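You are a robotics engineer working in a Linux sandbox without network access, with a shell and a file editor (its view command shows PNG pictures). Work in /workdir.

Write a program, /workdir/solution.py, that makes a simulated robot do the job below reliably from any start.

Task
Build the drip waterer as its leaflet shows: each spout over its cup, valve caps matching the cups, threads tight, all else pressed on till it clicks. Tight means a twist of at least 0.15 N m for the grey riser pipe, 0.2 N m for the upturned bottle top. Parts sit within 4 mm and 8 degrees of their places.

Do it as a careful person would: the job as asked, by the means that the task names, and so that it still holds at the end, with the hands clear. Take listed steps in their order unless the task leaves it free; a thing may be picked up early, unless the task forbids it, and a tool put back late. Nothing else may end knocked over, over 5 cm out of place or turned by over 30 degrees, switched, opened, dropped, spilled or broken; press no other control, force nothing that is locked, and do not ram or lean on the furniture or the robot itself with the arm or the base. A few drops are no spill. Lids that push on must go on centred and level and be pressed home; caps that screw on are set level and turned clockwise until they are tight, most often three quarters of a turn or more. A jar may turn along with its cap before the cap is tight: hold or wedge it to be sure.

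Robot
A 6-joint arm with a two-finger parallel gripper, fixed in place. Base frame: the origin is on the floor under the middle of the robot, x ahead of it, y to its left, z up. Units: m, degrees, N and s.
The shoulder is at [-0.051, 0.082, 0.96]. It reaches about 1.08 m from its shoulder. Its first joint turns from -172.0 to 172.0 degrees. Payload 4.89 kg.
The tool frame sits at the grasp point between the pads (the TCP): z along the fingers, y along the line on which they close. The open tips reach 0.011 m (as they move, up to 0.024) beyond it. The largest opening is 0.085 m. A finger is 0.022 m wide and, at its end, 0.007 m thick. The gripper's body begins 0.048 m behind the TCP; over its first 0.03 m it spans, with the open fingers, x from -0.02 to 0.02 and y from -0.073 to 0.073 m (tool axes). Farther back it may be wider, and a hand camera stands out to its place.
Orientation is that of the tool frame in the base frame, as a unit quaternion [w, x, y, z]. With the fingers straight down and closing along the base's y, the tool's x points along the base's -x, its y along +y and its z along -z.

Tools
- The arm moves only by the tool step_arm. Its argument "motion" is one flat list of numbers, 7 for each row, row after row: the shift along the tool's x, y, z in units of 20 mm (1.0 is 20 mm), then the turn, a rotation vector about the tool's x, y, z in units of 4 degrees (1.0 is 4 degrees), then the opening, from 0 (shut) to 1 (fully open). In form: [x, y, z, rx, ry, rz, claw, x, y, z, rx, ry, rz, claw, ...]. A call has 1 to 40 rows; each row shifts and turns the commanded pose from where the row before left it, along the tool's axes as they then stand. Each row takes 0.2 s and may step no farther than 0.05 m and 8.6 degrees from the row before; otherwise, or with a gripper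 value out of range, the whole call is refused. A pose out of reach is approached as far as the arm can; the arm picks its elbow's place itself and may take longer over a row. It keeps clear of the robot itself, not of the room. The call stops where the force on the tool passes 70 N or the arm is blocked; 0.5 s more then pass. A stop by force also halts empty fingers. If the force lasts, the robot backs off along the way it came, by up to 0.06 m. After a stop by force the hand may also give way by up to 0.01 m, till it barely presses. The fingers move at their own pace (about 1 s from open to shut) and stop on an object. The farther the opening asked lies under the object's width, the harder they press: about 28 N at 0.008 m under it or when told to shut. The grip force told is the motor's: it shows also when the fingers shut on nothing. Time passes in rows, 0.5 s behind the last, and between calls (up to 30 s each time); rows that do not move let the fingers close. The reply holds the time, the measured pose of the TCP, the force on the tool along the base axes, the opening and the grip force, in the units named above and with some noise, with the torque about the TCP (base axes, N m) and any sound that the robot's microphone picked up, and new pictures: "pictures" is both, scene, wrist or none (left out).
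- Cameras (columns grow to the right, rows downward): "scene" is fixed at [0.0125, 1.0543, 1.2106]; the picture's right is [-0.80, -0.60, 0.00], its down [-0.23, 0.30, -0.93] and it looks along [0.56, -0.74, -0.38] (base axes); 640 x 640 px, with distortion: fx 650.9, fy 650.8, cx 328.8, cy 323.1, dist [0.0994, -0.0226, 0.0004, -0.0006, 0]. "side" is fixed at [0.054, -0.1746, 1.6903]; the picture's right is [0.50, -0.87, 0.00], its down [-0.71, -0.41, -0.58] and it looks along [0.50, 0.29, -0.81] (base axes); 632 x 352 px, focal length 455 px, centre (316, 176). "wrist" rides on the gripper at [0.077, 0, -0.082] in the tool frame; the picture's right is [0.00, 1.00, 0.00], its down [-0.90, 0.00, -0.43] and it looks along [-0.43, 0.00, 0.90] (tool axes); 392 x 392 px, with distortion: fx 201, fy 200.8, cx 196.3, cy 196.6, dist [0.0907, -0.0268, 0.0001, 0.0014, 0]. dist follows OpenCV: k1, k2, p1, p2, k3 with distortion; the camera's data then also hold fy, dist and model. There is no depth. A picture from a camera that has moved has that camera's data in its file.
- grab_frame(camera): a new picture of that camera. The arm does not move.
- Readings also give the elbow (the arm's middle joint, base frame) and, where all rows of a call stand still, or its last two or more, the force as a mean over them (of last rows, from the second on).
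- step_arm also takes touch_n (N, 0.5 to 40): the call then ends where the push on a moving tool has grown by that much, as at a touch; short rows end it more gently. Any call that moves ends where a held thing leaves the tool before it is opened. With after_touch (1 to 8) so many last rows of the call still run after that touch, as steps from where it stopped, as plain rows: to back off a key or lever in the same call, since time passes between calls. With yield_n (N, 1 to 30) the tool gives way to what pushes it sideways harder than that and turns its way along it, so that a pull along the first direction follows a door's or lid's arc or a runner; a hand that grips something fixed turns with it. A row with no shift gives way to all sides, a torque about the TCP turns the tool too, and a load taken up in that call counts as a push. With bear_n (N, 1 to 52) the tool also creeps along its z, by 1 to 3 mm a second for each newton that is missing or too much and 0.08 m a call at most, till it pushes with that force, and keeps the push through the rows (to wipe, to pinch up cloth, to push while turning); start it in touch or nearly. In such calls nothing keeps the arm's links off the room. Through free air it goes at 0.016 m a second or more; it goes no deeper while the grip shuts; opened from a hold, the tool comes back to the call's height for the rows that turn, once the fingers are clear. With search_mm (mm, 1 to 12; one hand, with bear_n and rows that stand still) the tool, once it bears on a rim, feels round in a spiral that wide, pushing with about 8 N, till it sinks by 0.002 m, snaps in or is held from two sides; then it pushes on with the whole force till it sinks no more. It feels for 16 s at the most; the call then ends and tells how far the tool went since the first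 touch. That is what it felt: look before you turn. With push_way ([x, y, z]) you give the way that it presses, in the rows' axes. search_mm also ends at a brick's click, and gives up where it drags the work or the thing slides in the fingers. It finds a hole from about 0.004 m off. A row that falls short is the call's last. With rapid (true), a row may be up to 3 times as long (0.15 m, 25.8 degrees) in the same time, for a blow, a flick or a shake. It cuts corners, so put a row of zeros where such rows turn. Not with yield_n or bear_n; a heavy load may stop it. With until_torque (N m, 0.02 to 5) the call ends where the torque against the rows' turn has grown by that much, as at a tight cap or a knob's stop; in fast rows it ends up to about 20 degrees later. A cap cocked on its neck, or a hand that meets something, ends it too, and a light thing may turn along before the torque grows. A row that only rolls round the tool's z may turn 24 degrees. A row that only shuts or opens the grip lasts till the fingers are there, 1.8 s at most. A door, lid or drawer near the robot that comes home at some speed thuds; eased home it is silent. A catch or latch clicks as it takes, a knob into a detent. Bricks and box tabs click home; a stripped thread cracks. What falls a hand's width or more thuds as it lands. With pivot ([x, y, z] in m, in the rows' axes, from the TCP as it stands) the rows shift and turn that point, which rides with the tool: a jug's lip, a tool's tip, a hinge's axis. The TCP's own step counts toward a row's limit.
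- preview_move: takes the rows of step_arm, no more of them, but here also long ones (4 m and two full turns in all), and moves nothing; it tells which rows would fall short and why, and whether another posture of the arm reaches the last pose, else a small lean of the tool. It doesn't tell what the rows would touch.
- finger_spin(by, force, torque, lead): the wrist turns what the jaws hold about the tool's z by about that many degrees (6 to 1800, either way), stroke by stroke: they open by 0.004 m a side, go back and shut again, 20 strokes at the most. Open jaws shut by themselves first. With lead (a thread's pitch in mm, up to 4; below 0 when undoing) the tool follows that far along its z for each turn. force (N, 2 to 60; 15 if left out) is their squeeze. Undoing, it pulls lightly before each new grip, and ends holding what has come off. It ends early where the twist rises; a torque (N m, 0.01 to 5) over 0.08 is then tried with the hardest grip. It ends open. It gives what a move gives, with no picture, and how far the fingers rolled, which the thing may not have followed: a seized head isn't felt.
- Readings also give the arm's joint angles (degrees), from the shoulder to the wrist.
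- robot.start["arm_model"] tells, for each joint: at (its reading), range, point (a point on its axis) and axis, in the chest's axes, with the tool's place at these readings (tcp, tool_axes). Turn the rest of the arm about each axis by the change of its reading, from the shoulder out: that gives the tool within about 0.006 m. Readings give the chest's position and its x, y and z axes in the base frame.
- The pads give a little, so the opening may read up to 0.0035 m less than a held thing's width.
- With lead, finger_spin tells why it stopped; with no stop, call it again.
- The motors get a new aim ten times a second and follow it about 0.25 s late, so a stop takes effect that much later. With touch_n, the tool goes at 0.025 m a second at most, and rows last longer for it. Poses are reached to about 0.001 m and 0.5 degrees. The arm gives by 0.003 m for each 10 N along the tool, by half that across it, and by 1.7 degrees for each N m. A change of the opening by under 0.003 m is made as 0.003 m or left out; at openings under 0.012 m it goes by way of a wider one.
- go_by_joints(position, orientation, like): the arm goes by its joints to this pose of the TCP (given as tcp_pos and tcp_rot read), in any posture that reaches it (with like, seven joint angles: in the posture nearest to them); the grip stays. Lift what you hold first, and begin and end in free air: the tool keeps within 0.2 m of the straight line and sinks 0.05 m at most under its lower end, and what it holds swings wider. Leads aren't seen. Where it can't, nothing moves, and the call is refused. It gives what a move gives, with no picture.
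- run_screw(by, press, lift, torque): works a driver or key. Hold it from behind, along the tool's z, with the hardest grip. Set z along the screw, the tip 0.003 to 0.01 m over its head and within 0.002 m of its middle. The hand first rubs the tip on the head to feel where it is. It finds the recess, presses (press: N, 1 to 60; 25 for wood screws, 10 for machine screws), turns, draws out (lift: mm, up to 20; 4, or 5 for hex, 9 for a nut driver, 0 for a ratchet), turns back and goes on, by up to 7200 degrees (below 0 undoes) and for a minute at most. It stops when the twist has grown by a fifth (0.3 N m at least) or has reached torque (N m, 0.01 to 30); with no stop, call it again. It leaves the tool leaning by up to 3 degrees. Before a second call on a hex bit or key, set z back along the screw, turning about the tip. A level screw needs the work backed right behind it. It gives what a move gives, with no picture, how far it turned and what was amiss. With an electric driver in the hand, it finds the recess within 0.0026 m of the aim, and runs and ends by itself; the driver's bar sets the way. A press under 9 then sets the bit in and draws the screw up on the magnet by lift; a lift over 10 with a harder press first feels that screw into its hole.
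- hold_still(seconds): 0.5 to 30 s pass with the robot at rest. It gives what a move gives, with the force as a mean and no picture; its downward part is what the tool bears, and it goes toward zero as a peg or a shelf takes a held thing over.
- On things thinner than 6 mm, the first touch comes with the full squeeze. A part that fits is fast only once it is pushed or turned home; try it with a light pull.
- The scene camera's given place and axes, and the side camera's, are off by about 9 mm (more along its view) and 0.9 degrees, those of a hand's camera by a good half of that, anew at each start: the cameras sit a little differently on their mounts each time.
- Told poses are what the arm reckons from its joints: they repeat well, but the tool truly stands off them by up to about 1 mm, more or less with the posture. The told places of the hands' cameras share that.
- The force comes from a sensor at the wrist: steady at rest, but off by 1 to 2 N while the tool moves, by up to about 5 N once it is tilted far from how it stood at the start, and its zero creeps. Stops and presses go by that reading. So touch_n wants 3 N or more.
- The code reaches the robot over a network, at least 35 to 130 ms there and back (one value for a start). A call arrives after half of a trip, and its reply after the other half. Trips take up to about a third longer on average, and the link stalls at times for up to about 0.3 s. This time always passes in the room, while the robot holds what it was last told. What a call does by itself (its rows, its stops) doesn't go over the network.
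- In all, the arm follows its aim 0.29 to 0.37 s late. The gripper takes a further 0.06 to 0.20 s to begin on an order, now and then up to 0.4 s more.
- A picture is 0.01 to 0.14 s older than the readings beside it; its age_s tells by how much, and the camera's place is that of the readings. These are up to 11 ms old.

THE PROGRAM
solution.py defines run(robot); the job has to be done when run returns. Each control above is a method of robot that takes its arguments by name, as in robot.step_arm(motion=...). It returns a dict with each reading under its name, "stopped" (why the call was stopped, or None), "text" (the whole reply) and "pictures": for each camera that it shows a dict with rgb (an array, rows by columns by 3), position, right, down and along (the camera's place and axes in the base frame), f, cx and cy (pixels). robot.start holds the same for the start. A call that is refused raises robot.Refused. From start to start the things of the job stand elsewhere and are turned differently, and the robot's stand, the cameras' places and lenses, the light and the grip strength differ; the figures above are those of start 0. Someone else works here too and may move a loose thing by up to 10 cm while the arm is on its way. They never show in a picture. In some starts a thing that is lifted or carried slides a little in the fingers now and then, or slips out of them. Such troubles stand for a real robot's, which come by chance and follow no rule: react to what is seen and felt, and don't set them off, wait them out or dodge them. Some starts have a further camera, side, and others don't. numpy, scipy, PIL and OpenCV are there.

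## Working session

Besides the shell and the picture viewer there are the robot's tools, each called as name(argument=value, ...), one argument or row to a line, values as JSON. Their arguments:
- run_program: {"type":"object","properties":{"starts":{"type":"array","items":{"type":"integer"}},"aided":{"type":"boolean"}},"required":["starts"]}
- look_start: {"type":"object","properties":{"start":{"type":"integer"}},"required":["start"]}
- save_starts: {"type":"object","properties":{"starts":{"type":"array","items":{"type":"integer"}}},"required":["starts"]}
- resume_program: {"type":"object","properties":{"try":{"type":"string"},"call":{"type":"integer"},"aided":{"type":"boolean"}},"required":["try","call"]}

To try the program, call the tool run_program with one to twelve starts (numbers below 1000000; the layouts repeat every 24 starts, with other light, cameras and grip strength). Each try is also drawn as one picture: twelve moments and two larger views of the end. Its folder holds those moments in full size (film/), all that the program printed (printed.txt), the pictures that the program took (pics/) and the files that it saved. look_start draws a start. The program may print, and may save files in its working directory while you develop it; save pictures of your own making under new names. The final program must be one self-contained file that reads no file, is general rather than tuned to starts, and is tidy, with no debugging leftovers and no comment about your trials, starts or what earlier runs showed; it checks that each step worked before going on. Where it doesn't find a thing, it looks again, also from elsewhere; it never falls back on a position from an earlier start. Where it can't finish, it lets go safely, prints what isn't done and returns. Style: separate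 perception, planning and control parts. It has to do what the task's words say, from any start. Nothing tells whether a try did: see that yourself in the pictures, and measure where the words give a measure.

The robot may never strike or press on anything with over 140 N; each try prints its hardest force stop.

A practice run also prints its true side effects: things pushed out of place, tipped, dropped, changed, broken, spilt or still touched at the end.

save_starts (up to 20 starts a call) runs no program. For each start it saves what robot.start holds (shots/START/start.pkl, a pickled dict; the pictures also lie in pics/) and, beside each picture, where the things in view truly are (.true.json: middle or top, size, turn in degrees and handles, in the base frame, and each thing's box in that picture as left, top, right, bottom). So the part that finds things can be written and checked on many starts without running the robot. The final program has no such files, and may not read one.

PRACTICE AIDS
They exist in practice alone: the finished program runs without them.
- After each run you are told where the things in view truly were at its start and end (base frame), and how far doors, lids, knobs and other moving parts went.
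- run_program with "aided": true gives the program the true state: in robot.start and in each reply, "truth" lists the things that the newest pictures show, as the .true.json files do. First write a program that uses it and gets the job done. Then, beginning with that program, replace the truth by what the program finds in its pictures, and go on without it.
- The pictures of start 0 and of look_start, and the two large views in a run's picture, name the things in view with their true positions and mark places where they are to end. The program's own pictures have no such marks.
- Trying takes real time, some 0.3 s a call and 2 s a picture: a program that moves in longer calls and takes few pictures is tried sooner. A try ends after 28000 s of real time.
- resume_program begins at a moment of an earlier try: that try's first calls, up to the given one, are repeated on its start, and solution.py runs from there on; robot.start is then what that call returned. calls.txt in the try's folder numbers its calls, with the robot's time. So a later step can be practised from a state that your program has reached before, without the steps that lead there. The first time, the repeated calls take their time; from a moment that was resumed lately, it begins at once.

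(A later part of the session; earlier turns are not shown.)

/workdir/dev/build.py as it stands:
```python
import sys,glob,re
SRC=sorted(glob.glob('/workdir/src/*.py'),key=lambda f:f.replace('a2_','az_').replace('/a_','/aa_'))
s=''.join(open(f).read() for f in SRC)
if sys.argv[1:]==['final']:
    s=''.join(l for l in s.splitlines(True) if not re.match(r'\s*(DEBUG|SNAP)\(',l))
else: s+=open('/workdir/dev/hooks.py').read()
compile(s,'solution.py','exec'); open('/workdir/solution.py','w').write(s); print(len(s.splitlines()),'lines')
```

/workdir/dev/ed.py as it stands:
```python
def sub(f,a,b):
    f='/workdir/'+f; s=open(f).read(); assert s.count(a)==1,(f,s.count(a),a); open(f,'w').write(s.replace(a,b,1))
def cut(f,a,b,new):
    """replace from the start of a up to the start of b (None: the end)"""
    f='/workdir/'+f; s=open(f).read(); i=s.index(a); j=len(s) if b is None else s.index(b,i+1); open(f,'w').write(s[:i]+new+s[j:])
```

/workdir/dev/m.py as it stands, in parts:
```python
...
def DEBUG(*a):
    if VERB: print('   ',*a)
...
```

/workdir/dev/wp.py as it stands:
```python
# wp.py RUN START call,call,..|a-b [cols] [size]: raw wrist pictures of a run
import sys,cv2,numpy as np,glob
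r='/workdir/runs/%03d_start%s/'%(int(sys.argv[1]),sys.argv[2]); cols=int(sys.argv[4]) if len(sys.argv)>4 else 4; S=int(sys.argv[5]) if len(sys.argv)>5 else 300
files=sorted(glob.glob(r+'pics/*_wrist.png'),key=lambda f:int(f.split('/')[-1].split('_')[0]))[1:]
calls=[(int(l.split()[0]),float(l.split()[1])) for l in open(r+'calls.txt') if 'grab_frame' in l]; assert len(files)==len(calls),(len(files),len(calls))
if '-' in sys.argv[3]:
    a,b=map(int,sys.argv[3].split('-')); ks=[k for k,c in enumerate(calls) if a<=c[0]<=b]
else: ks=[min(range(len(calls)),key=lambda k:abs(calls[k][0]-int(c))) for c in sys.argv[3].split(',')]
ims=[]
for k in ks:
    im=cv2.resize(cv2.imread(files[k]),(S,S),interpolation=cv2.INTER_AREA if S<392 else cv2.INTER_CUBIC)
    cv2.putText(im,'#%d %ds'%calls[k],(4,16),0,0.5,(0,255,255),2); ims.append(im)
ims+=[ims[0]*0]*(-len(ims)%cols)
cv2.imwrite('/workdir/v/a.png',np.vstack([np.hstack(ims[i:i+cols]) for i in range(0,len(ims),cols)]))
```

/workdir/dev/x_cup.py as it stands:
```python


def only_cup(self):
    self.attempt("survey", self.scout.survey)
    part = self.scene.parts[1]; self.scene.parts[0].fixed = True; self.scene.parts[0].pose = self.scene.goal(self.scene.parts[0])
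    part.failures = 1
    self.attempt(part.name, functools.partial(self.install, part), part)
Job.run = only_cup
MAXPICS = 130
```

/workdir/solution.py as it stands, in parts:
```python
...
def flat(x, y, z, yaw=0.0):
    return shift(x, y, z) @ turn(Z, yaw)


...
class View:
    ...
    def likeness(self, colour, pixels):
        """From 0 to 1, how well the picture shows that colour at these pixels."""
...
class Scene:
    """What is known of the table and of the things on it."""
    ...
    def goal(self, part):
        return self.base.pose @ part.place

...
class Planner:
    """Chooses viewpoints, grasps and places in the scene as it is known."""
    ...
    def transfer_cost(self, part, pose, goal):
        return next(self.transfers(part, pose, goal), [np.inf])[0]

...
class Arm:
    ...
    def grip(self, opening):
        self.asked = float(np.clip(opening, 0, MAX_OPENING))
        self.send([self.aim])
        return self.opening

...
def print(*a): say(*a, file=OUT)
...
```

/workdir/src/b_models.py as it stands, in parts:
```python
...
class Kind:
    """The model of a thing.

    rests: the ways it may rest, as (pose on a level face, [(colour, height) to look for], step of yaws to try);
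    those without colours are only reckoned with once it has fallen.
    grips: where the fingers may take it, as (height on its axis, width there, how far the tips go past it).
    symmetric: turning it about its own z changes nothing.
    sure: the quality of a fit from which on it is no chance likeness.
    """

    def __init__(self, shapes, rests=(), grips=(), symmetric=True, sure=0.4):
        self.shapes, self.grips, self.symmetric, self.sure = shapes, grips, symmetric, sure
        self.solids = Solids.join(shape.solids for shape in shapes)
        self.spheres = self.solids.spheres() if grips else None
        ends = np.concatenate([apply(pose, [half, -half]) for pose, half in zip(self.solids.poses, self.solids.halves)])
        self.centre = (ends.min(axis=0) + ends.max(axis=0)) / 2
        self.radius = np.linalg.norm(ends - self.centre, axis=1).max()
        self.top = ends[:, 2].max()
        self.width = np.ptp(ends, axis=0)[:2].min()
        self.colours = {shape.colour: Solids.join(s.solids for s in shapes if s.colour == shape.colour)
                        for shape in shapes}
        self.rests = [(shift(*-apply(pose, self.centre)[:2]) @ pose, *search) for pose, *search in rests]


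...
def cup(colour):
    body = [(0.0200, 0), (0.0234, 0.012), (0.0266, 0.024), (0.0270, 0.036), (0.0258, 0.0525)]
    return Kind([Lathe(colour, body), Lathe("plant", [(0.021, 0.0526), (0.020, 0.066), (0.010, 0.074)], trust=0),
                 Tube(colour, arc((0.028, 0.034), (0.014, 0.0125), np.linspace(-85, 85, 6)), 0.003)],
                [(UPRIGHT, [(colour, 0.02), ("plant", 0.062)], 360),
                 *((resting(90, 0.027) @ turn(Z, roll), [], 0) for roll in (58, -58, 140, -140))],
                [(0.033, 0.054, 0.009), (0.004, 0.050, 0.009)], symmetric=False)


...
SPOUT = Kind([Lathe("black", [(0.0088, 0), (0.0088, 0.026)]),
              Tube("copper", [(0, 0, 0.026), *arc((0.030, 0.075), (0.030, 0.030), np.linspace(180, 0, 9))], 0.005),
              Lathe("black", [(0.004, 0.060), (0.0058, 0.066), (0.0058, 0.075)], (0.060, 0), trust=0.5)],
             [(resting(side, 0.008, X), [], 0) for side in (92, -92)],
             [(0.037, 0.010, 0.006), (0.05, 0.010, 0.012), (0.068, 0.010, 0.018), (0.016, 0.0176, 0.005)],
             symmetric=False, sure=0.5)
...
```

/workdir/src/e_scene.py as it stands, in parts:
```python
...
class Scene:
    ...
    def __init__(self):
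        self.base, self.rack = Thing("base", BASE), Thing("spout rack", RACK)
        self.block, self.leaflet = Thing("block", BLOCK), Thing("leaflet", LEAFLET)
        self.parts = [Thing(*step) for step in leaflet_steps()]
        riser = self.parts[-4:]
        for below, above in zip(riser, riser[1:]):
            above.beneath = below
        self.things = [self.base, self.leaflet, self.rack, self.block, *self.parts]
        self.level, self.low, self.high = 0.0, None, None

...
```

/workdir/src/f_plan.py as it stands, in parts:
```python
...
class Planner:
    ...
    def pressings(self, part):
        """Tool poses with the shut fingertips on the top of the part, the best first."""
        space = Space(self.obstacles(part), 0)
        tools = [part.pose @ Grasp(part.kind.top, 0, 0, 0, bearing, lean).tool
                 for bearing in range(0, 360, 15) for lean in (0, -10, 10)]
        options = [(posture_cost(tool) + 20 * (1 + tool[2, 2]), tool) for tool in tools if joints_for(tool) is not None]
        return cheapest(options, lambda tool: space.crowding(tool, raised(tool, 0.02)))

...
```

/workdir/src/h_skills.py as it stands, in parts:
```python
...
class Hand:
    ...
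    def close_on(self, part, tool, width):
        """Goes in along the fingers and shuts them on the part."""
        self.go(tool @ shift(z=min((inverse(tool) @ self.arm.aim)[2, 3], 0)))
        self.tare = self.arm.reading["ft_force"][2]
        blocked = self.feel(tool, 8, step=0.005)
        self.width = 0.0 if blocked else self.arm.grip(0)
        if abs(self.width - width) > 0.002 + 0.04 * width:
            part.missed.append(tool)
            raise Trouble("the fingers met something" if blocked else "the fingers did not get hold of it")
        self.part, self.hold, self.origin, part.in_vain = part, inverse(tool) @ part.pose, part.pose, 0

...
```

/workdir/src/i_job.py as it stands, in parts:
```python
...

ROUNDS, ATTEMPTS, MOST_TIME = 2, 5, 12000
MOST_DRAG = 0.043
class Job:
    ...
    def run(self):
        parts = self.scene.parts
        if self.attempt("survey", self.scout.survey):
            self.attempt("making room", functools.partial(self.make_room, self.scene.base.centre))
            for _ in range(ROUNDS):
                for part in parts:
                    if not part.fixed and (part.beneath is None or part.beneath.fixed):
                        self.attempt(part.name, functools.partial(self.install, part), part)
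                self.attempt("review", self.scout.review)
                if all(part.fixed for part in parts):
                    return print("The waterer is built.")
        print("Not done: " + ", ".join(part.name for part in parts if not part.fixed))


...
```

```bash
cd /workdir && cut -c1-200 runs/045_start185/debug.txt | grep -v "survey \[" | head -120
```

```text
  181s #0 ===== survey
  306s #92 searched for red cup 0.59 [[-0.0, -0.0, 1.0], [0.526, 0.392, 0.739]]
  329s #101 confirm red cup 0.59 moved [ 0.0002 -0.0004 -0.0017] ERR [-0.9  0.7 -0.5] tilt 0/0 yaw -1.3
  342s #110 confirm yellow cup 0.29 moved [0.0091 0.0044 0.    ] ERR [ 140.3 -276.1    5.6] tilt 0/90 yaw 91.6
  342s #110 searched for yellow cup 0.38 [[0.0, 0.0, 1.0], [0.699, 0.417, 0.72]]
  358s #119 confirm yellow cup 0.28 moved [0.0082 0.0018 0.    ] ERR [ 161.5 -295.1    5.6] tilt 0/90 yaw -15.5
  358s #119 searched for yellow cup 0.26 [[0.0, 0.0, 1.0], [0.598, 0.304, 0.72]]
  379s #128 confirm yellow cup 0.16 moved [ 0.0042 -0.0052  0.    ] ERR [  53.7 -409.7    5.6] tilt 0/90 yaw 20.0
  398s #137 searched for yellow cup 0.7 [[0.414, -0.91, 0.014], [0.532, 0.749, 0.742]]
  418s #146 confirm yellow cup 0.64 moved [ 0.0009 -0.0031  0.0047] ERR [ 0.1  0.3 -1.1] tilt 90/90 yaw -0.1
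  418s #146 ===== yellow cup
  430s #155 confirm yellow cup 0.64 moved [0.0003 0.0003 0.0004] ERR [-0.1  0.2 -0.7] tilt 90/90 yaw -1.0
  430s #155 stopover yellow cup [[0.903, -0.43, 0.0], [0.558, -0.246, 0.747]]
  444s #157 grasp (0.004, 0.009, 0.008, -90, None) 269.6637396124556
  444s #158 checked 0.62 0.66 0.5
  444s #158 check yellow cup [0. 0. 0.] ERR [-0.1  0.2 -0.7] tilt 90/90 yaw -1.0
yellow cup: the fingers did not get hold of it
  453s #163 ===== yellow cup
  466s #172 confirm yellow cup 0.65 moved [ 0.0026 -0.0052  0.    ] ERR [-0.3  0.6 -0.6] tilt 90/90 yaw -0.5
  466s #172 stopover yellow cup [[0.903, -0.43, 0.0], [0.559, -0.244, 0.747]]
  491s #174 grasp (0.004, 0.009, 0.008, -90, None) 237.66373961245554
  491s #175 checked 0.56 0.66 0.9
  491s #175 check yellow cup [0. 0. 0.] ERR [-0.3  0.6 -0.6] tilt 90/90 yaw -0.5
yellow cup: the fingers did not get hold of it
  501s #180 ===== yellow cup
  513s #189 confirm yellow cup 0.64 moved [ 0.0014 -0.0003  0.    ] ERR [-0.3 -0.5  0.4] tilt 90/90 yaw -2.8
  549s #219 elsewhere yellow cup 0.73 ERR [ 0.9  0.7 -6.8] tilt 90/90 yaw 0.5
  574s #228 confirm yellow cup 0.63 moved [0.0014 0.0004 0.    ] ERR [-0.4 -0.4  0.7] tilt 90/90 yaw -2.2
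  574s #228 stopover yellow cup [[0.903, -0.43, 0.0], [0.559, -0.244, 0.747]]
  599s #230 grasp (0.004, 0.009, 0.008, 90, None) 47.27051715782514
  599s #231 checked 0.58 0.6 0.4
  599s #231 check yellow cup [0. 0. 0.] ERR [-0.4 -0.4  0.7] tilt 90/90 yaw -2.2
  607s #236 weight yellow cup 2.0
  636s #242 lowered [-2.6  0.9  9. ] [-0.5, -0.2, 0.1]
  653s #253 confirm yellow cup 0.73 moved [ 0.0019  0.0008 -0.0097] ERR [ 0.   0.5 -0.6] tilt 90/90 yaw 0.5
  653s #253 stopover yellow cup [[0.0, 0.0, 1.0], [0.603, -0.259, 0.72]]
  663s #255 grasp (0.033, 0.009, 0.008, 55, None) 20.042850189465256
  663s #256 checked 0.5 0.62 0.8
  663s #256 check yellow cup [-0.1 -1.2  0. ] ERR [ 0.  -0.4 -0.6] tilt 90/90 yaw 1.0
  671s #261 weight yellow cup 1.7
yellow cup: the arm finds no way there
  678s #265 ===== yellow cup
  697s #275 confirm yellow cup 0.75 moved [-0.      0.0034 -0.0007] ERR [-0.8  0.2  0. ] tilt 90/90 yaw 0.3
  697s #275 stopover yellow cup [[0.0, 0.0, 1.0], [0.603, -0.259, 0.72]]
  707s #277 grasp (0.033, 0.009, 0.008, 55, None) 23.9704468656194
  707s #278 checked 0.47 0.58 1.3
  707s #278 check yellow cup [-1.1 -0.4  0. ] ERR [-2.  -0.3  0. ] tilt 90/90 yaw 0.2
  715s #283 weight yellow cup 0.8
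  745s #289 lowered [ 1.6 -0.3 -0.3] [0.3, 0.7, 1.6]
  763s #300 confirm yellow cup 0.6 moved [-0.0025  0.0003  0.0003] ERR [-0.4  1.4 -0.4] tilt 0/0 yaw -1.5
  766s #302 grasp (0.033, 0.009, 0.008, 0, None) 195
  766s #303 checked 0.6 0.62 0.5
  766s #303 check yellow cup [0. 0. 0.] ERR [-0.4  1.4 -0.4] tilt 0/0 yaw -1.5
  774s #308 weight yellow cup 1.9
  786s #312 checked 0.71 0.73 0.2
  786s #312 check base [-0.2 -0.   0. ] ERR [-0.2  0.7 -0.4] tilt 0/0 yaw -0.4
  793s #314 lowered [ 0.4 -0.1  0.5] [0.3, 0.6, 1.4]
  809s #325 confirm yellow cup 0.52 moved [0.0005 0.0002 0.    ] ERR [-0.2  1.3 -0.4] tilt 0/0 yaw -0.5
END ['blue cup', 'white cup', 'red valve cap', 'yellow valve cap', 'blue valve cap', 'white valve cap', "red cup's spout", "yellow cup's spout", "blue cup's spout", "white cup's spout", 'drain cap', '
```

```bash
cd /workdir && python dev/wp.py 43 185 916,919,922,925,938,941,944,947,969,1001,1023,1054 4 320
```

```text
(no output)
```

View /workdir/v/a.png

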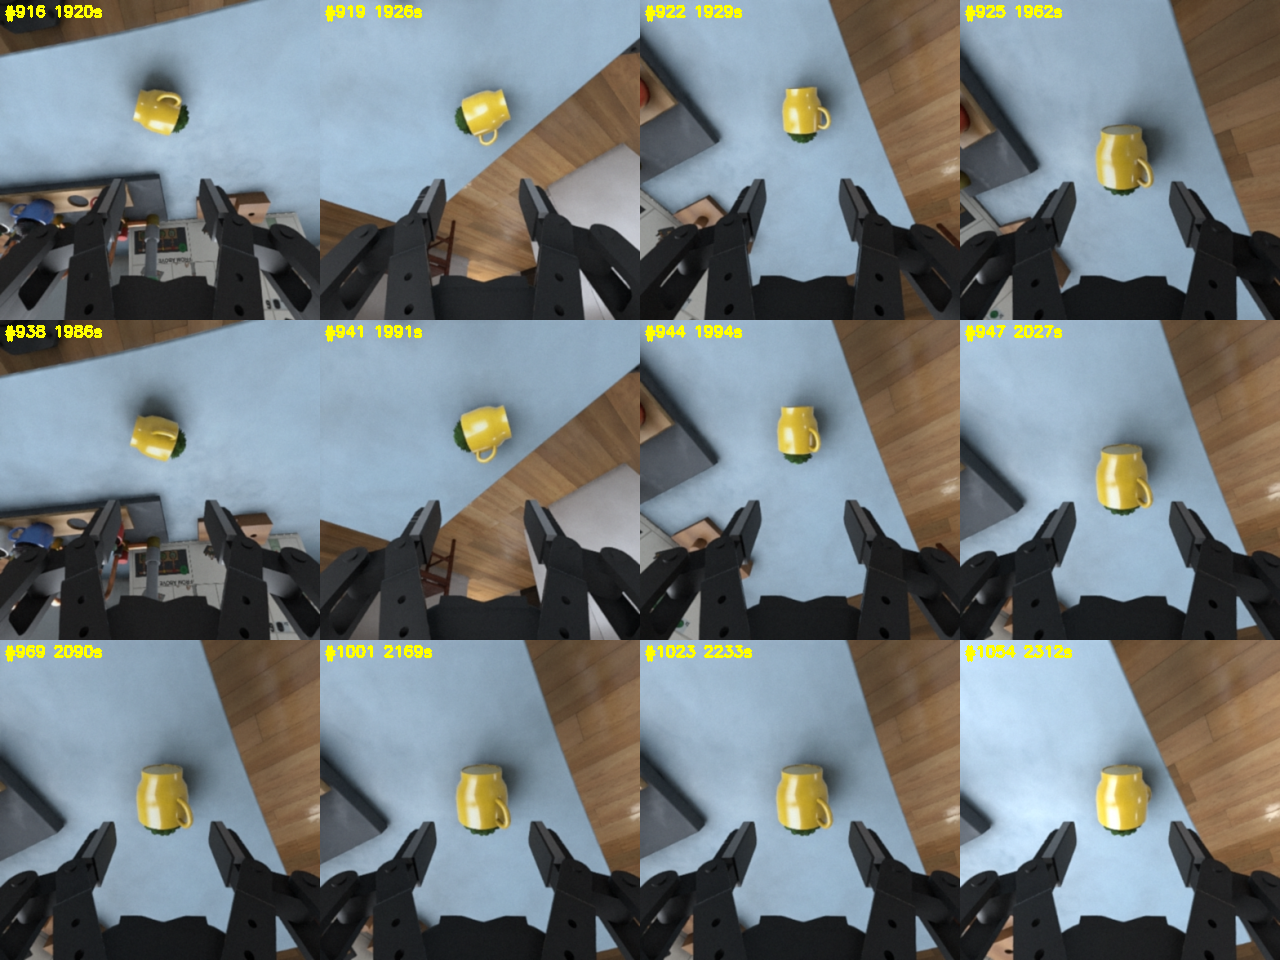

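```bash
cd /workdir && cat > dev/u2.py <<'E'
exec(open('/workdir/dev/m.py').read())
sc=Scene(); sc.level,sc.low,sc.high=0.72,np.array([0.22,-0.33]),np.array([0.84,1.0])
sc.base.pose=flat(0.564,0.295,0.72,-92); P=Planner(sc)
for k in range(4):
  part=sc.parts[k]
  for label,skip in (('all',[]),('own spout off',[8+k]),('no spouts',[8,9,10,11]),('no spouts, riser',[8,9,10,11,13,14,15,16])):
    for i,p in enumerate(sc.parts): p.pose=None if i in skip else sc.goal(p)
    part.pose=flat(0.355,0.6,0.72,0)
    print(part.name,label,[round(P.transfer_cost(part,flat(0.355,0.6,0.72,y),sc.goal(part)),1) for y in (0,120,240)])
E
python dev/u2.py
python - <<'E'
exec(open('/workdir/dev/ed.py').read())
sub('src/h_skills.py','''        self.width = 0.0 if blocked else self.arm.grip(0)
''','''        self.width = 0.0 if blocked else self.arm.grip(0)
        DEBUG("gripped", round(self.width, 4), width)
''')
E
python dev/build.py && cat dev/x_cup.py >> solution.py; cat src/c_arm.py
```

```text
red cup all [inf, inf, inf]
red cup own spout off [np.float64(0.2), np.float64(0.1), np.float64(0.0)]
red cup no spouts [np.float64(0.2), np.float64(0.1), np.float64(0.0)]
red cup no spouts, riser [np.float64(0.2), np.float64(0.1), np.float64(0.0)]
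yellow cup all [inf, inf, inf]
yellow cup own spout off [np.float64(0.2), np.float64(0.1), np.float64(0.0)]
yellow cup no spouts [np.float64(0.1), np.float64(0.1), np.float64(0.0)]
yellow cup no spouts, riser [np.float64(0.1), np.float64(0.1), np.float64(0.0)]
blue cup all [inf, inf, inf]
blue cup own spout off [np.float64(0.2), np.float64(0.1), np.float64(0.0)]
blue cup no spouts [np.float64(0.1), np.float64(0.1), np.float64(0.0)]
blue cup no spouts, riser [np.float64(0.1), np.float64(0.1), np.float64(0.0)]
white cup all [inf, inf, inf]
white cup own spout off [np.float64(0.2), np.float64(0.1), np.float64(0.0)]
white cup no spouts [np.float64(0.1), np.float64(0.1), np.float64(0.0)]
white cup no spouts, riser [np.float64(0.1), np.float64(0.1), np.float64(0.0)]
2459 lines


# ======================================================================================
# Model of the robot
# ======================================================================================

SHOULDER = np.array([0.06, 0.0, 0.96])
UPPER_ARM, FOREARM, WRIST_SIDE, WRIST_LINK, HAND_LENGTH = 0.425, 0.392, 0.134, 0.100, 0.242
JOINT_RANGE = np.array([[-165, 165], [-90, 108], [12, 152], [-60, 268], [22, 158], [-171, 171]])
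MAX_OPENING, PAD_WIDTH = 0.085, 0.022


def arm_frames(q):
    """The elbow, the two wrist points, the normal of the arm's plane and the tool's pose."""
    q1, q2, q3, q4, q5, q6 = np.radians(q)
    out, normal = np.array([np.cos(q1), np.sin(q1), 0]), np.array([-np.sin(q1), np.cos(q1), 0])
    elbow = SHOULDER + UPPER_ARM * (np.sin(q2) * out + np.cos(q2) * Z)
    wrist = elbow + FOREARM * (np.sin(q2 + q3) * out + np.cos(q2 + q3) * Z)
    slope = q2 + q3 - q4
    link = np.cos(slope) * out - np.sin(slope) * Z
    centre = wrist + WRIST_SIDE * normal + WRIST_LINK * link
    z = np.cos(q5) * normal + np.sin(q5) * np.cross(normal, link)
    x = -np.cos(q6) * link - np.sin(q6) * np.cross(z, link)
    tool = np.eye(4)
    tool[:3] = np.c_[x, np.cross(z, x), z, centre + HAND_LENGTH * z]
    return elbow, wrist, centre, normal, tool


def joints_for(tool):
    """The joint angles of a tool pose with the elbow up, or None if it is out of range."""
    x, z = tool[:3, 0], tool[:3, 2]
    centre = tool[:3, 3] - HAND_LENGTH * z - SHOULDER
    radius = np.hypot(centre[0], centre[1])
    if radius < WRIST_SIDE + 0.06:
        return None
    q1 = np.arctan2(centre[1], centre[0]) - np.arcsin(WRIST_SIDE / radius)
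    out, normal = np.array([np.cos(q1), np.sin(q1), 0]), np.array([-np.sin(q1), np.cos(q1), 0])
    slope = np.arctan2(-(z @ out), -z[2])
    link = np.cos(slope) * out - np.sin(slope) * Z
    wrist = centre - WRIST_LINK * link
    a, b = wrist @ out, wrist[2]
    cosine = (a * a + b * b - UPPER_ARM ** 2 - FOREARM ** 2) / (2 * UPPER_ARM * FOREARM)
    if abs(cosine) > 1:
        return None
    q3 = np.arccos(cosine)
    q2 = np.arctan2(a, b) - np.arctan2(FOREARM * np.sin(q3), UPPER_ARM + FOREARM * cosine)
    q6 = np.arctan2(link @ tool[:3, 1], -(link @ x))
    q = np.degrees([q1, q2, q3, q2 + q3 - slope, np.arccos(np.clip(z @ normal, -1, 1)), q6])
    return q if np.all((q > JOINT_RANGE[:, 0]) & (q < JOINT_RANGE[:, 1])) else None


CAMERA_MOUNT = shift(0.07694, -0.00007, -0.08134) @ turn(Y, -25.48) @ turn(Z, 90)


def tip_reach(opening):
    """How far the fingertips stand beyond the tool's point."""
    return np.sqrt(0.0575 ** 2 - (opening / 2 - 0.0057) ** 2) - 0.033


def fingertip_edges():
    """Points and tangents of the edges that the camera sees of the tips of the fully open fingers."""
    corners = np.array([(9.1, 50.7, 0.2), (9.1, 50.7, 10.2), (9.1, 42.3, 10.2), (-10.2, 42.3, 10.2),
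                        (-10.2, 42.3, -14.8)]) / 1000
    edges = [(a * [1, side, 1], b * [1, side, 1]) for side in (-1, 1) for a, b in zip(corners, corners[1:])]
    return (np.concatenate([np.linspace(a, b, 7)[1:-1] for a, b in edges]),
            np.repeat([unit(b - a) for a, b in edges], 5, axis=0))


def link(start, end, width, thickness):
    """A flat link of a finger between two (y, z) points of the tool frame."""
    (y0, z0), (y1, z1) = start, end
    pose = shift(0, (y0 + y1) / 2, (z0 + z1) / 2) @ turn(X, -np.degrees(np.arctan2(y1 - y0, z1 - z0)))
    return Solids([pose], [[width / 2, thickness / 2, (np.hypot(y1 - y0, z1 - z0) + thickness) / 2]], [False])


@functools.lru_cache(maxsize=None)
def hand_solids(opening_mm):
    """The gripper without its camera, in the tool frame."""
    inner, tip = opening_mm / 2000, tip_reach(opening_mm / 1000)
    knuckle = np.array([inner + 0.0075, tip - 0.0445])
    joint = knuckle + [0.018, -0.0065]
    swing = np.arctan2(0.037, 0.044) - np.arctan2(knuckle[0] - 0.0132, knuckle[1] + 0.0775) - 0.119
    crank = np.array([0.0306 + 0.0317 * np.cos(swing), -0.0835 + 0.0317 * np.sin(swing)])
    finger = Solids.join([cuboid((-PAD_WIDTH / 2, PAD_WIDTH / 2), (inner, inner + 0.0075), (tip - 0.0375, tip)),
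                          link(knuckle + [0.001, 0.020], joint, 0.016, 0.012),
                          link(knuckle, (0.0132, -0.0775), 0.039, 0.013),
                          link(joint, crank, 0.027, 0.013), link(crank, (0.0306, -0.0835), 0.027, 0.013)])
    return Solids.join([finger, finger.moved(turn(Z, 180)), cuboid((-0.02, 0.02), (-0.04, 0.04), (-0.1, -0.056)),
                        rod(-0.16 * Z, -0.08 * Z, 0.04)])


@functools.lru_cache(maxsize=None)
def hand_spheres(opening_mm):
    """The gripper with its camera and bracket, in the tool frame."""
    extras = [(0.083, 0, -0.094, 0.027), (0.056, 0, -0.11, 0.016), (0, 0, -0.165, 0.046), (0, 0, -0.2, 0.046),
              *((-0.044, y, z, 0.019) for y in (-0.01, 0.01) for z in (-0.082, -0.102))]
    return np.r_[hand_solids(opening_mm).spheres(), extras]


def arm_spheres(q):
    """The wrist, the forearm and the elbow."""
    elbow, wrist, centre, normal, tool = arm_frames(q)
    bend = wrist + WRIST_SIDE * normal
    chains = [(elbow, wrist, 9, 0.055), (elbow, elbow + 0.14 * normal, 3, 0.075), (wrist, bend, 4, 0.055),
              (bend - 0.15 * (centre - bend), centre, 3, 0.055), (centre, centre - 0.02 * tool[:3, 2], 2, 0.055)]
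    return np.concatenate([np.c_[np.linspace(a, b, n), np.full(n, r)] for a, b, n, r in chains])
```

resume_program(
  try="043_start185",
  call=117,
  aided=true,
)

```text
start 185: the program ran to its end; ended at 694 s after 262 calls; force stops 0; side effects: none; picture: runs/046_start185/film.png
truly, at the start (base frame, m): slate waterer base middle [0.564, 0.295, 0.749], turned -92.0 degrees; red succulent cup middle [0.392, 0.275, 0.757], turned 160.0 degrees; orange strainer middle [0.464, 0.533, 0.74], turned -3.0 degrees; blue succulent cup middle [0.411, 0.041, 0.757], turned -124.0 degrees; white succulent cup middle [0.385, 0.529, 0.757], turned -147.0 degrees; yellow succulent cup middle [0.478, 0.795, 0.757], turned 112.0 degrees; blue valve cap middle [0.32, 0.674, 0.73], turned 106.0 degrees; yellow valve cap middle [0.317, 0.191, 0.73], turned -29.0 degrees; copper spout middle [0.592, -0.051, 0.787], turned -170.0 degrees; copper spout middle [0.533, -0.061, 0.787], turned -170.0 degrees; copper spout middle [0.651, -0.04, 0.787], turned -170.0 degrees; white valve cap middle [0.31, 0.13, 0.73], turned 102.0 degrees; copper spout middle [0.711, -0.03, 0.787], turned -170.0 degrees; black drain cap middle [0.757, 0.268, 0.73], turned -101.0 degrees; grey riser pipe middle [0.594, 0.805, 0.735], turned 158.0 degrees; red valve cap middle [0.515, 0.575, 0.73], turned 103.0 degrees
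truly, at the end (base frame, m): slate waterer base middle [0.564, 0.295, 0.749], turned -92.0 degrees; red succulent cup middle [0.519, 0.387, 0.775], turned -151.0 degrees; orange strainer middle [0.464, 0.533, 0.74], turned -3.0 degrees; blue succulent cup middle [0.411, 0.041, 0.757], turned -124.0 degrees; white succulent cup middle [0.385, 0.529, 0.757], turned -147.0 degrees; yellow succulent cup middle [0.515, 0.312, 0.775], turned -153.0 degrees; blue valve cap middle [0.32, 0.674, 0.73], turned 106.0 degrees; yellow valve cap middle [0.317, 0.191, 0.73], turned -29.0 degrees; copper spout middle [0.592, -0.051, 0.787], turned -170.0 degrees; copper spout middle [0.533, -0.061, 0.787], turned -170.0 degrees; copper spout middle [0.651, -0.04, 0.787], turned -170.0 degrees; white valve cap middle [0.31, 0.13, 0.73], turned 102.0 degrees; copper spout middle [0.711, -0.03, 0.787], turned -170.0 degrees; black drain cap middle [0.757, 0.268, 0.73], turned -101.0 degrees; grey riser pipe middle [0.594, 0.805, 0.735], turned 158.0 degrees; red valve cap middle [0.515, 0.575, 0.73], turned 103.0 degrees
END ['blue cup', 'white cup', 'red valve cap', 'yellow valve cap', 'blue valve cap', 'white valve cap', "red cup's spout", "yellow cup's spout", "blue cup's spout", "white cup's spout", 'drain cap', 'riser pipe', 'strainer', 'bottle top', 'lid'] robot 694s real 431s cpu 118s pics 75
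```

```bash
cd /workdir && cut -c1-200 runs/046_start185/debug.txt | grep -v "survey \[" | tail -48; sed -n 1,60p src/e_perceive.py; cat src/g_control.py
```

```text
  356s #119 searched for yellow cup 0.28 [[0.0, 0.0, 1.0], [0.694, 0.497, 0.72]]
  378s #128 confirm yellow cup 0.25 moved [0.0008 0.0022 0.    ] ERR [ 136.2 -224.4    5.5] tilt 0/90 yaw -135.3
  396s #137 searched for yellow cup 0.44 [[-0.256, -0.708, -0.658], [0.562, 0.733, 0.774]]
  417s #146 confirm yellow cup 0.34 moved [-0.0001  0.009  -0.0107] ERR [-10.3   0.9  -9.7] tilt 114/90 yaw 96.2
  417s #146 ===== yellow cup
  431s #155 confirm yellow cup 0.62 moved [0.0004 0.0003 0.    ] ERR [-0.   0.  -0.8] tilt 90/90 yaw -1.1
  431s #155 stopover yellow cup [[0.903, -0.43, 0.0], [0.558, -0.246, 0.747]]
  445s #157 grasp (0.004, 0.009, 0.008, -90, None) 270.2109377904543
  445s #158 checked 0.61 0.67 0.7
  445s #158 check yellow cup [0. 0. 0.] ERR [-0.   0.  -0.8] tilt 90/90 yaw -1.1
  452s #161 gripped 0.0392 0.05
yellow cup: the fingers did not get hold of it
  455s #163 ===== yellow cup
  467s #172 confirm yellow cup 0.63 moved [ 0.0031 -0.0058  0.    ] ERR [-0.1  0.6 -0.8] tilt 90/90 yaw -1.4
  467s #172 stopover yellow cup [[0.903, -0.43, 0.0], [0.559, -0.244, 0.747]]
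  493s #174 grasp (0.004, 0.009, 0.008, -90, None) 230.89373922748211
  493s #175 checked 0.5 0.65 1.2
  493s #175 check yellow cup [-0.3  0.4  0. ] ERR [ 0.5  1.7 -0.8] tilt 90/90 yaw 0.4
  499s #178 gripped 0.0468 0.05
  501s #180 weight yellow cup 1.1
  527s #186 lowered [1.3 0.  9.3] [-0.4, 0.3, 0.5]
  543s #197 confirm yellow cup 0.71 moved [ 0.0023  0.005  -0.0106] ERR [ 0.1  1.1 -1.2] tilt 90/90 yaw -0.6
  543s #197 stopover yellow cup [[0.903, -0.43, 0.0], [0.559, -0.244, 0.747]]
  577s #199 grasp (0.004, 0.009, 0.008, -90, None) 231.92839775321772
  577s #200 checked 0.54 0.6 0.4
  577s #200 check yellow cup [0. 0. 0.] ERR [ 0.1  1.1 -1.2] tilt 90/90 yaw -0.6
  584s #203 gripped 0.0444 0.05
yellow cup: the fingers did not get hold of it
  587s #205 ===== yellow cup
  600s #214 confirm yellow cup 0.64 moved [ 0.0018 -0.0013  0.0012] ERR [-0.2  0.7  0.6] tilt 90/90 yaw -0.2
  600s #214 stopover yellow cup [[0.0, 0.0, 1.0], [0.599, -0.247, 0.72]]
  606s #216 grasp (0.033, 0.009, 0.008, -55, None) 219.92839775318916
  606s #217 checked 0.52 0.6 0.9
  606s #217 check yellow cup [0. 0. 0.] ERR [-0.2  0.7  0.6] tilt 90/90 yaw -0.2
  613s #220 gripped 0.0536 0.054
  614s #222 weight yellow cup 2.1
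  627s #226 lowered [ 0.4 -0.9  0.1] [-0.9, 0.1, 1.3]
  647s #237 confirm yellow cup 0.58 moved [-0.0005  0.0004 -0.0001] ERR [-0.8  1.1 -0.5] tilt 0/0 yaw 1.9
  652s #239 grasp (0.033, 0.009, 0.008, 0, None) 60
  652s #240 checked 0.65 0.65 0.2
  652s #240 check yellow cup [0. 0. 0.] ERR [-0.8  1.1 -0.5] tilt 0/0 yaw 1.9
  658s #243 gripped 0.0536 0.054
  660s #245 weight yellow cup 1.4
  671s #249 checked 0.6 0.61 0.2
  671s #249 check base [-0.   0.2  0. ] ERR [-0.2  1.  -0.5] tilt 0/0 yaw -0.3
  678s #251 lowered [-0.2 -0.3  0.7] [-0.5, -0.4, 1.2]
  694s #262 confirm yellow cup 0.5 moved [-0.0003 -0.0005  0.    ] ERR [-0.4  0.9 -0.5] tilt 0/0 yaw -0.4
END ['blue cup', 'white cup', 'red valve cap', 'yellow valve cap', 'blue valve cap', 'white valve cap', "red cup's spout", "yellow cup's spout", "blue cup's spout", "white cup's spout", 'drain cap', '


class Thing:
    """A part or a piece of furniture, with its pose and how well the pictures bore that out.

    beneath: the part that it goes on. clicked: it was heard to click home. fixed: it is in its place for good.
    failures: how often its handling went wrong. in_vain: how often it did since the part was last in the hand.
    missed: the tool's poses at which the fingers failed to take it.
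    """

    def __init__(self, name, kind, place=None, joint=None):
        self.name, self.kind, self.place, self.joint = name, kind, place, joint
        self.pose, self.quality, self.beneath = None, 0.0, None
        self.clicked = self.fixed = False
        self.failures, self.in_vain, self.missed = 0, 0, []

    def trade_with(self, twin):
        """Swaps what is known of two like parts; each keeps its name and its place in the waterer."""
        for field in ("pose", "quality", "failures", "in_vain", "missed"):
            vars(self)[field], vars(twin)[field] = vars(twin)[field], vars(self)[field]

    @property
    def upset(self):
        """Whether it may have fallen over."""
        return self.failures > 0

    @property
    def solids(self):
        return self.kind.solids.moved(self.pose)

    @property
    def centre(self):
        return apply(self.pose, self.kind.centre)


def visible(kind, pose, view, others, trace):
    """For each shape, what trace(shape, eye) gives, kept where the view shows it, in the model's frame."""
    back = inverse(pose)
    eye = apply(back, view.eye)
    screen = Solids.join([others, view.hand]).moved(back)
    found = []
    for shape in kind.shapes:
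        columns = trace(shape, eye)
        keep = view.camera.inside(view.project(apply(pose, columns[0])))
        rest = Solids.join([screen, *(s.solids for s in kind.shapes if s is not shape)])
        keep[keep] = ~rest.hide(columns[0][keep] + 0.003 * unit(eye - columns[0][keep]), eye)
        found.append([column[keep] for column in columns])
    return found


def outline(kind, pose, view, others):
    """The points of the outline that the view shows, with their tangents, weights and colours."""
    traced = visible(kind, pose, view, others, lambda shape, eye: shape.outline(eye))
    colours = np.repeat([shape.colour for shape in kind.shapes], [len(row[0]) for row in traced])
    points, tangents, weights = (np.concatenate(column) for column in zip(*traced))
    return [column[weights > 0] for column in (points, tangents, weights, colours)]


def skin(kind, pose, view, others):
    traced = visible(kind, pose, view, others, lambda shape, eye: [shape.skin(eye)])


# ======================================================================================
# Control
# ======================================================================================

LONGEST_ROW = (0.048, 8.4)


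class Trouble(Exception):
    """A step did not work as planned; the job looks again and tries anew."""


class Arm:
    """The robot's controls in terms of poses. It tracks the commanded pose, to which rows are relative."""

    def __init__(self, robot):
        self.robot, self.reading = robot, robot.start
        self.offsets = []
        self.note_offset(robot.start["pictures"]["wrist"])
        self.aim, self.asked, self.sounds = self.pose, MAX_OPENING, []

    def note_offset(self, picture):
        """The told place of the camera gives the tool's place more finely than its own reading."""
        tool = told_pose(picture) @ inverse(CAMERA_MOUNT)
        self.offsets.append(tool[:3, 3] - self.reading["tcp_pos"])

    @property
    def pose(self):
        w, x, y, z = self.reading["tcp_rot"]
        pose = shift(*(self.reading["tcp_pos"] + np.median(self.offsets, axis=0)))
        pose[:3, :3] = Rotation.from_quat([x, y, z, w]).as_matrix()
        return pose

    @property
    def opening(self):
        return float(np.clip(self.reading["opening"], 0, MAX_OPENING))

    @property
    def clicked(self):
        """Whether a click was heard since the sounds were cleared, and nothing came off after it."""
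        return [sound for sound in self.sounds if sound in ("snap", "pop")][-1:] == ["snap"]

    def rows(self, poses):
        steps = [inverse(a) @ b for a, b in zip([self.aim, *poses], poses)]
        return [float(v) for step in steps
                for v in (*step[:3, 3] / 0.02, *rotation_vector(step) / 4, self.asked / MAX_OPENING)]

    def send(self, poses, **options):
        """One call of at most 40 rows; tells whether it ran to its end."""
        try:
            self.reading = self.robot.step_arm(motion=self.rows(poses), **options)
        except self.robot.Refused as refusal:
            raise Trouble(f"the move was refused ({refusal})") from refusal
        text = self.reading["text"]
        self.sounds += [sound for line in text.splitlines() if line.startswith("heard")
                        for sound in ("snap", "pop", "thud", "crack") if sound in line]
        finished = not self.reading["stopped"] and "out of reach" not in text
        if not finished or "bear_n" in options:
            self.aim = self.pose
        else:
            self.aim = poses[-1] if options else blend(poses[-1], self.pose, 0.25)
        return finished

    def follow(self, poses, **options):
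        poses = [pose for a, b in zip([self.aim, *poses], poses)
                 for pose in (line(a, b) if np.greater(gap(a, b), LONGEST_ROW).any() else [b])]
        return all(self.send(poses[i:i + 40], **options) for i in range(0, len(poses), 40))

    def reaches(self, poses):
        """Asks the robot whether it can follow the poses without meeting itself."""
        sparse = poses[::-max(2, -(-len(poses) // 40))][::-1]
        try:
            return "fall short" not in self.robot.preview_move(motion=self.rows(sparse))["text"]
        except self.robot.Refused:
            return True

    def grip(self, opening):
        self.asked = float(np.clip(opening, 0, MAX_OPENING))
        self.send([self.aim])
        return self.opening

    def photograph(self):
        picture = self.robot.grab_frame(camera="wrist")["pictures"]["wrist"]
        self.note_offset(picture)
        return picture
```

```bash
cd /workdir && cat > dev/u3.py <<'E'
exec(open('/workdir/dev/m.py').read())
for base,lo,hi in ((flat(0.564,0.295,0.72,-92),[0.22,-0.33],[0.84,1.0]),(flat(0.686,0.198,0.72,-178),[0.36,-0.37],[0.98,0.88]),(flat(0.708,0.232,0.72,-88),[0.36,-0.37],[0.98,0.88])):
  sc=Scene(); sc.level,sc.low,sc.high=0.72,np.array(lo),np.array(hi); sc.base.pose=base; P=Planner(sc)
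  for k in range(4,13):
    part=sc.parts[k]
    for p in sc.parts: p.pose=sc.goal(p)
    press=next(P.pressings(part),[np.inf])[0] if part.kind is not SPOUT else 0
    part.pose=flat(0.5,-0.1,0.732,90)
    print(part.name,round(P.transfer_cost(part,part.pose,sc.goal(part)),1),round(press,1),end=' | ')
  print()
E
python dev/u3.py
```

```text
red valve cap 0.8 0.6 | yellow valve cap 0.4 0.2 | blue valve cap 0.4 0.2 | white valve cap 0.4 0.2 | red cup's spout 0.4 0 | yellow cup's spout 0.0 0 | blue cup's spout 0.0 0 | white cup's spout 0.0 0 | drain cap 0.3 0.1 | 
red valve cap 0.9 0.7 | yellow valve cap 0.4 0.2 | blue valve cap 0.4 0.2 | white valve cap 0.4 0.2 | red cup's spout 0.5 0 | yellow cup's spout 0.1 0 | blue cup's spout 0.1 0 | white cup's spout 0.1 0 | drain cap 0.3 0.1 | 
red valve cap 0.8 0.6 | yellow valve cap 0.4 0.2 | blue valve cap 0.4 0.2 | white valve cap 0.4 0.2 | red cup's spout 0.4 0 | yellow cup's spout 0.0 0 | blue cup's spout 0.0 0 | white cup's spout 0.0 0 | drain cap 0.3 0.1 | 
```

```bash
cd /workdir && python - <<'E'
exec(open('/workdir/dev/ed.py').read())
sub('src/b_models.py','''    sure: the quality of a fit from which on it is no chance likeness.
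    """

    def __init__(self, shapes, rests=(), grips=(), symmetric=True, sure=0.4):
        self.shapes, self.grips, self.symmetric, self.sure = shapes, grips, symmetric, sure
''','''    sure: the quality of a fit from which on it is no chance likeness.
    taper: how much farther the fingers may close as they slide down its slope.
    """

    def __init__(self, shapes, rests=(), grips=(), symmetric=True, sure=0.4, taper=0.0):
        self.shapes, self.grips, self.symmetric, self.sure, self.taper = shapes, grips, symmetric, sure, taper
''')
sub('src/b_models.py','''[(0.033, 0.054, 0.009), (0.004, 0.050, 0.009)], symmetric=False)''','''[(0.033, 0.054, 0.009), (0.004, 0.050, 0.009)], symmetric=False, taper=0.009)''')
sub('src/h_skills.py','''        if abs(self.width - width) > 0.002 + 0.04 * width:
''','''        leeway = 0.002 + 0.04 * width
        if not -leeway - part.kind.taper < self.width - width < leeway:
''')
sub('src/e_perceive.py','''    beneath: the part that it goes on. clicked: it was heard to click home. fixed: it is in its place for good.
''','''    beneath: the part that it goes on. after: the part that has to be in before it.
    clicked: it was heard to click home. fixed: it is in its place for good.
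''')
sub('src/e_perceive.py','''        self.pose, self.quality, self.beneath = None, 0.0, None
''','''        self.pose, self.quality, self.beneath, self.after = None, 0.0, None, None
''')
sub('src/e_scene.py','''        riser = self.parts[-4:]
        for below, above in zip(riser, riser[1:]):
            above.beneath = below
''','''        cups, spouts, riser = self.parts[:4], self.parts[8:12], self.parts[-4:]
        for below, above in zip(cups, spouts):
            above.after = below
        for below, above in zip(riser, riser[1:]):
            above.after = above.beneath = below
''')
sub('src/i_job.py','''(part.beneath is None or part.beneath.fixed)''','''(part.after is None or part.after.fixed)''')
sub('src/i_job.py','''ROUNDS, ATTEMPTS, MOST_TIME = 2, 5, 12000''','''ROUNDS, ATTEMPTS, MOST_TIME = 3, 7, 9000''')
E
python dev/build.py final && python dev/lint.py; awk 'length>120' solution.py | head; cp solution.py /tmp/final_v3.py
```

```text
2388 lines
unused []
skin 284 {'eye'}
undefined set()
[]
```

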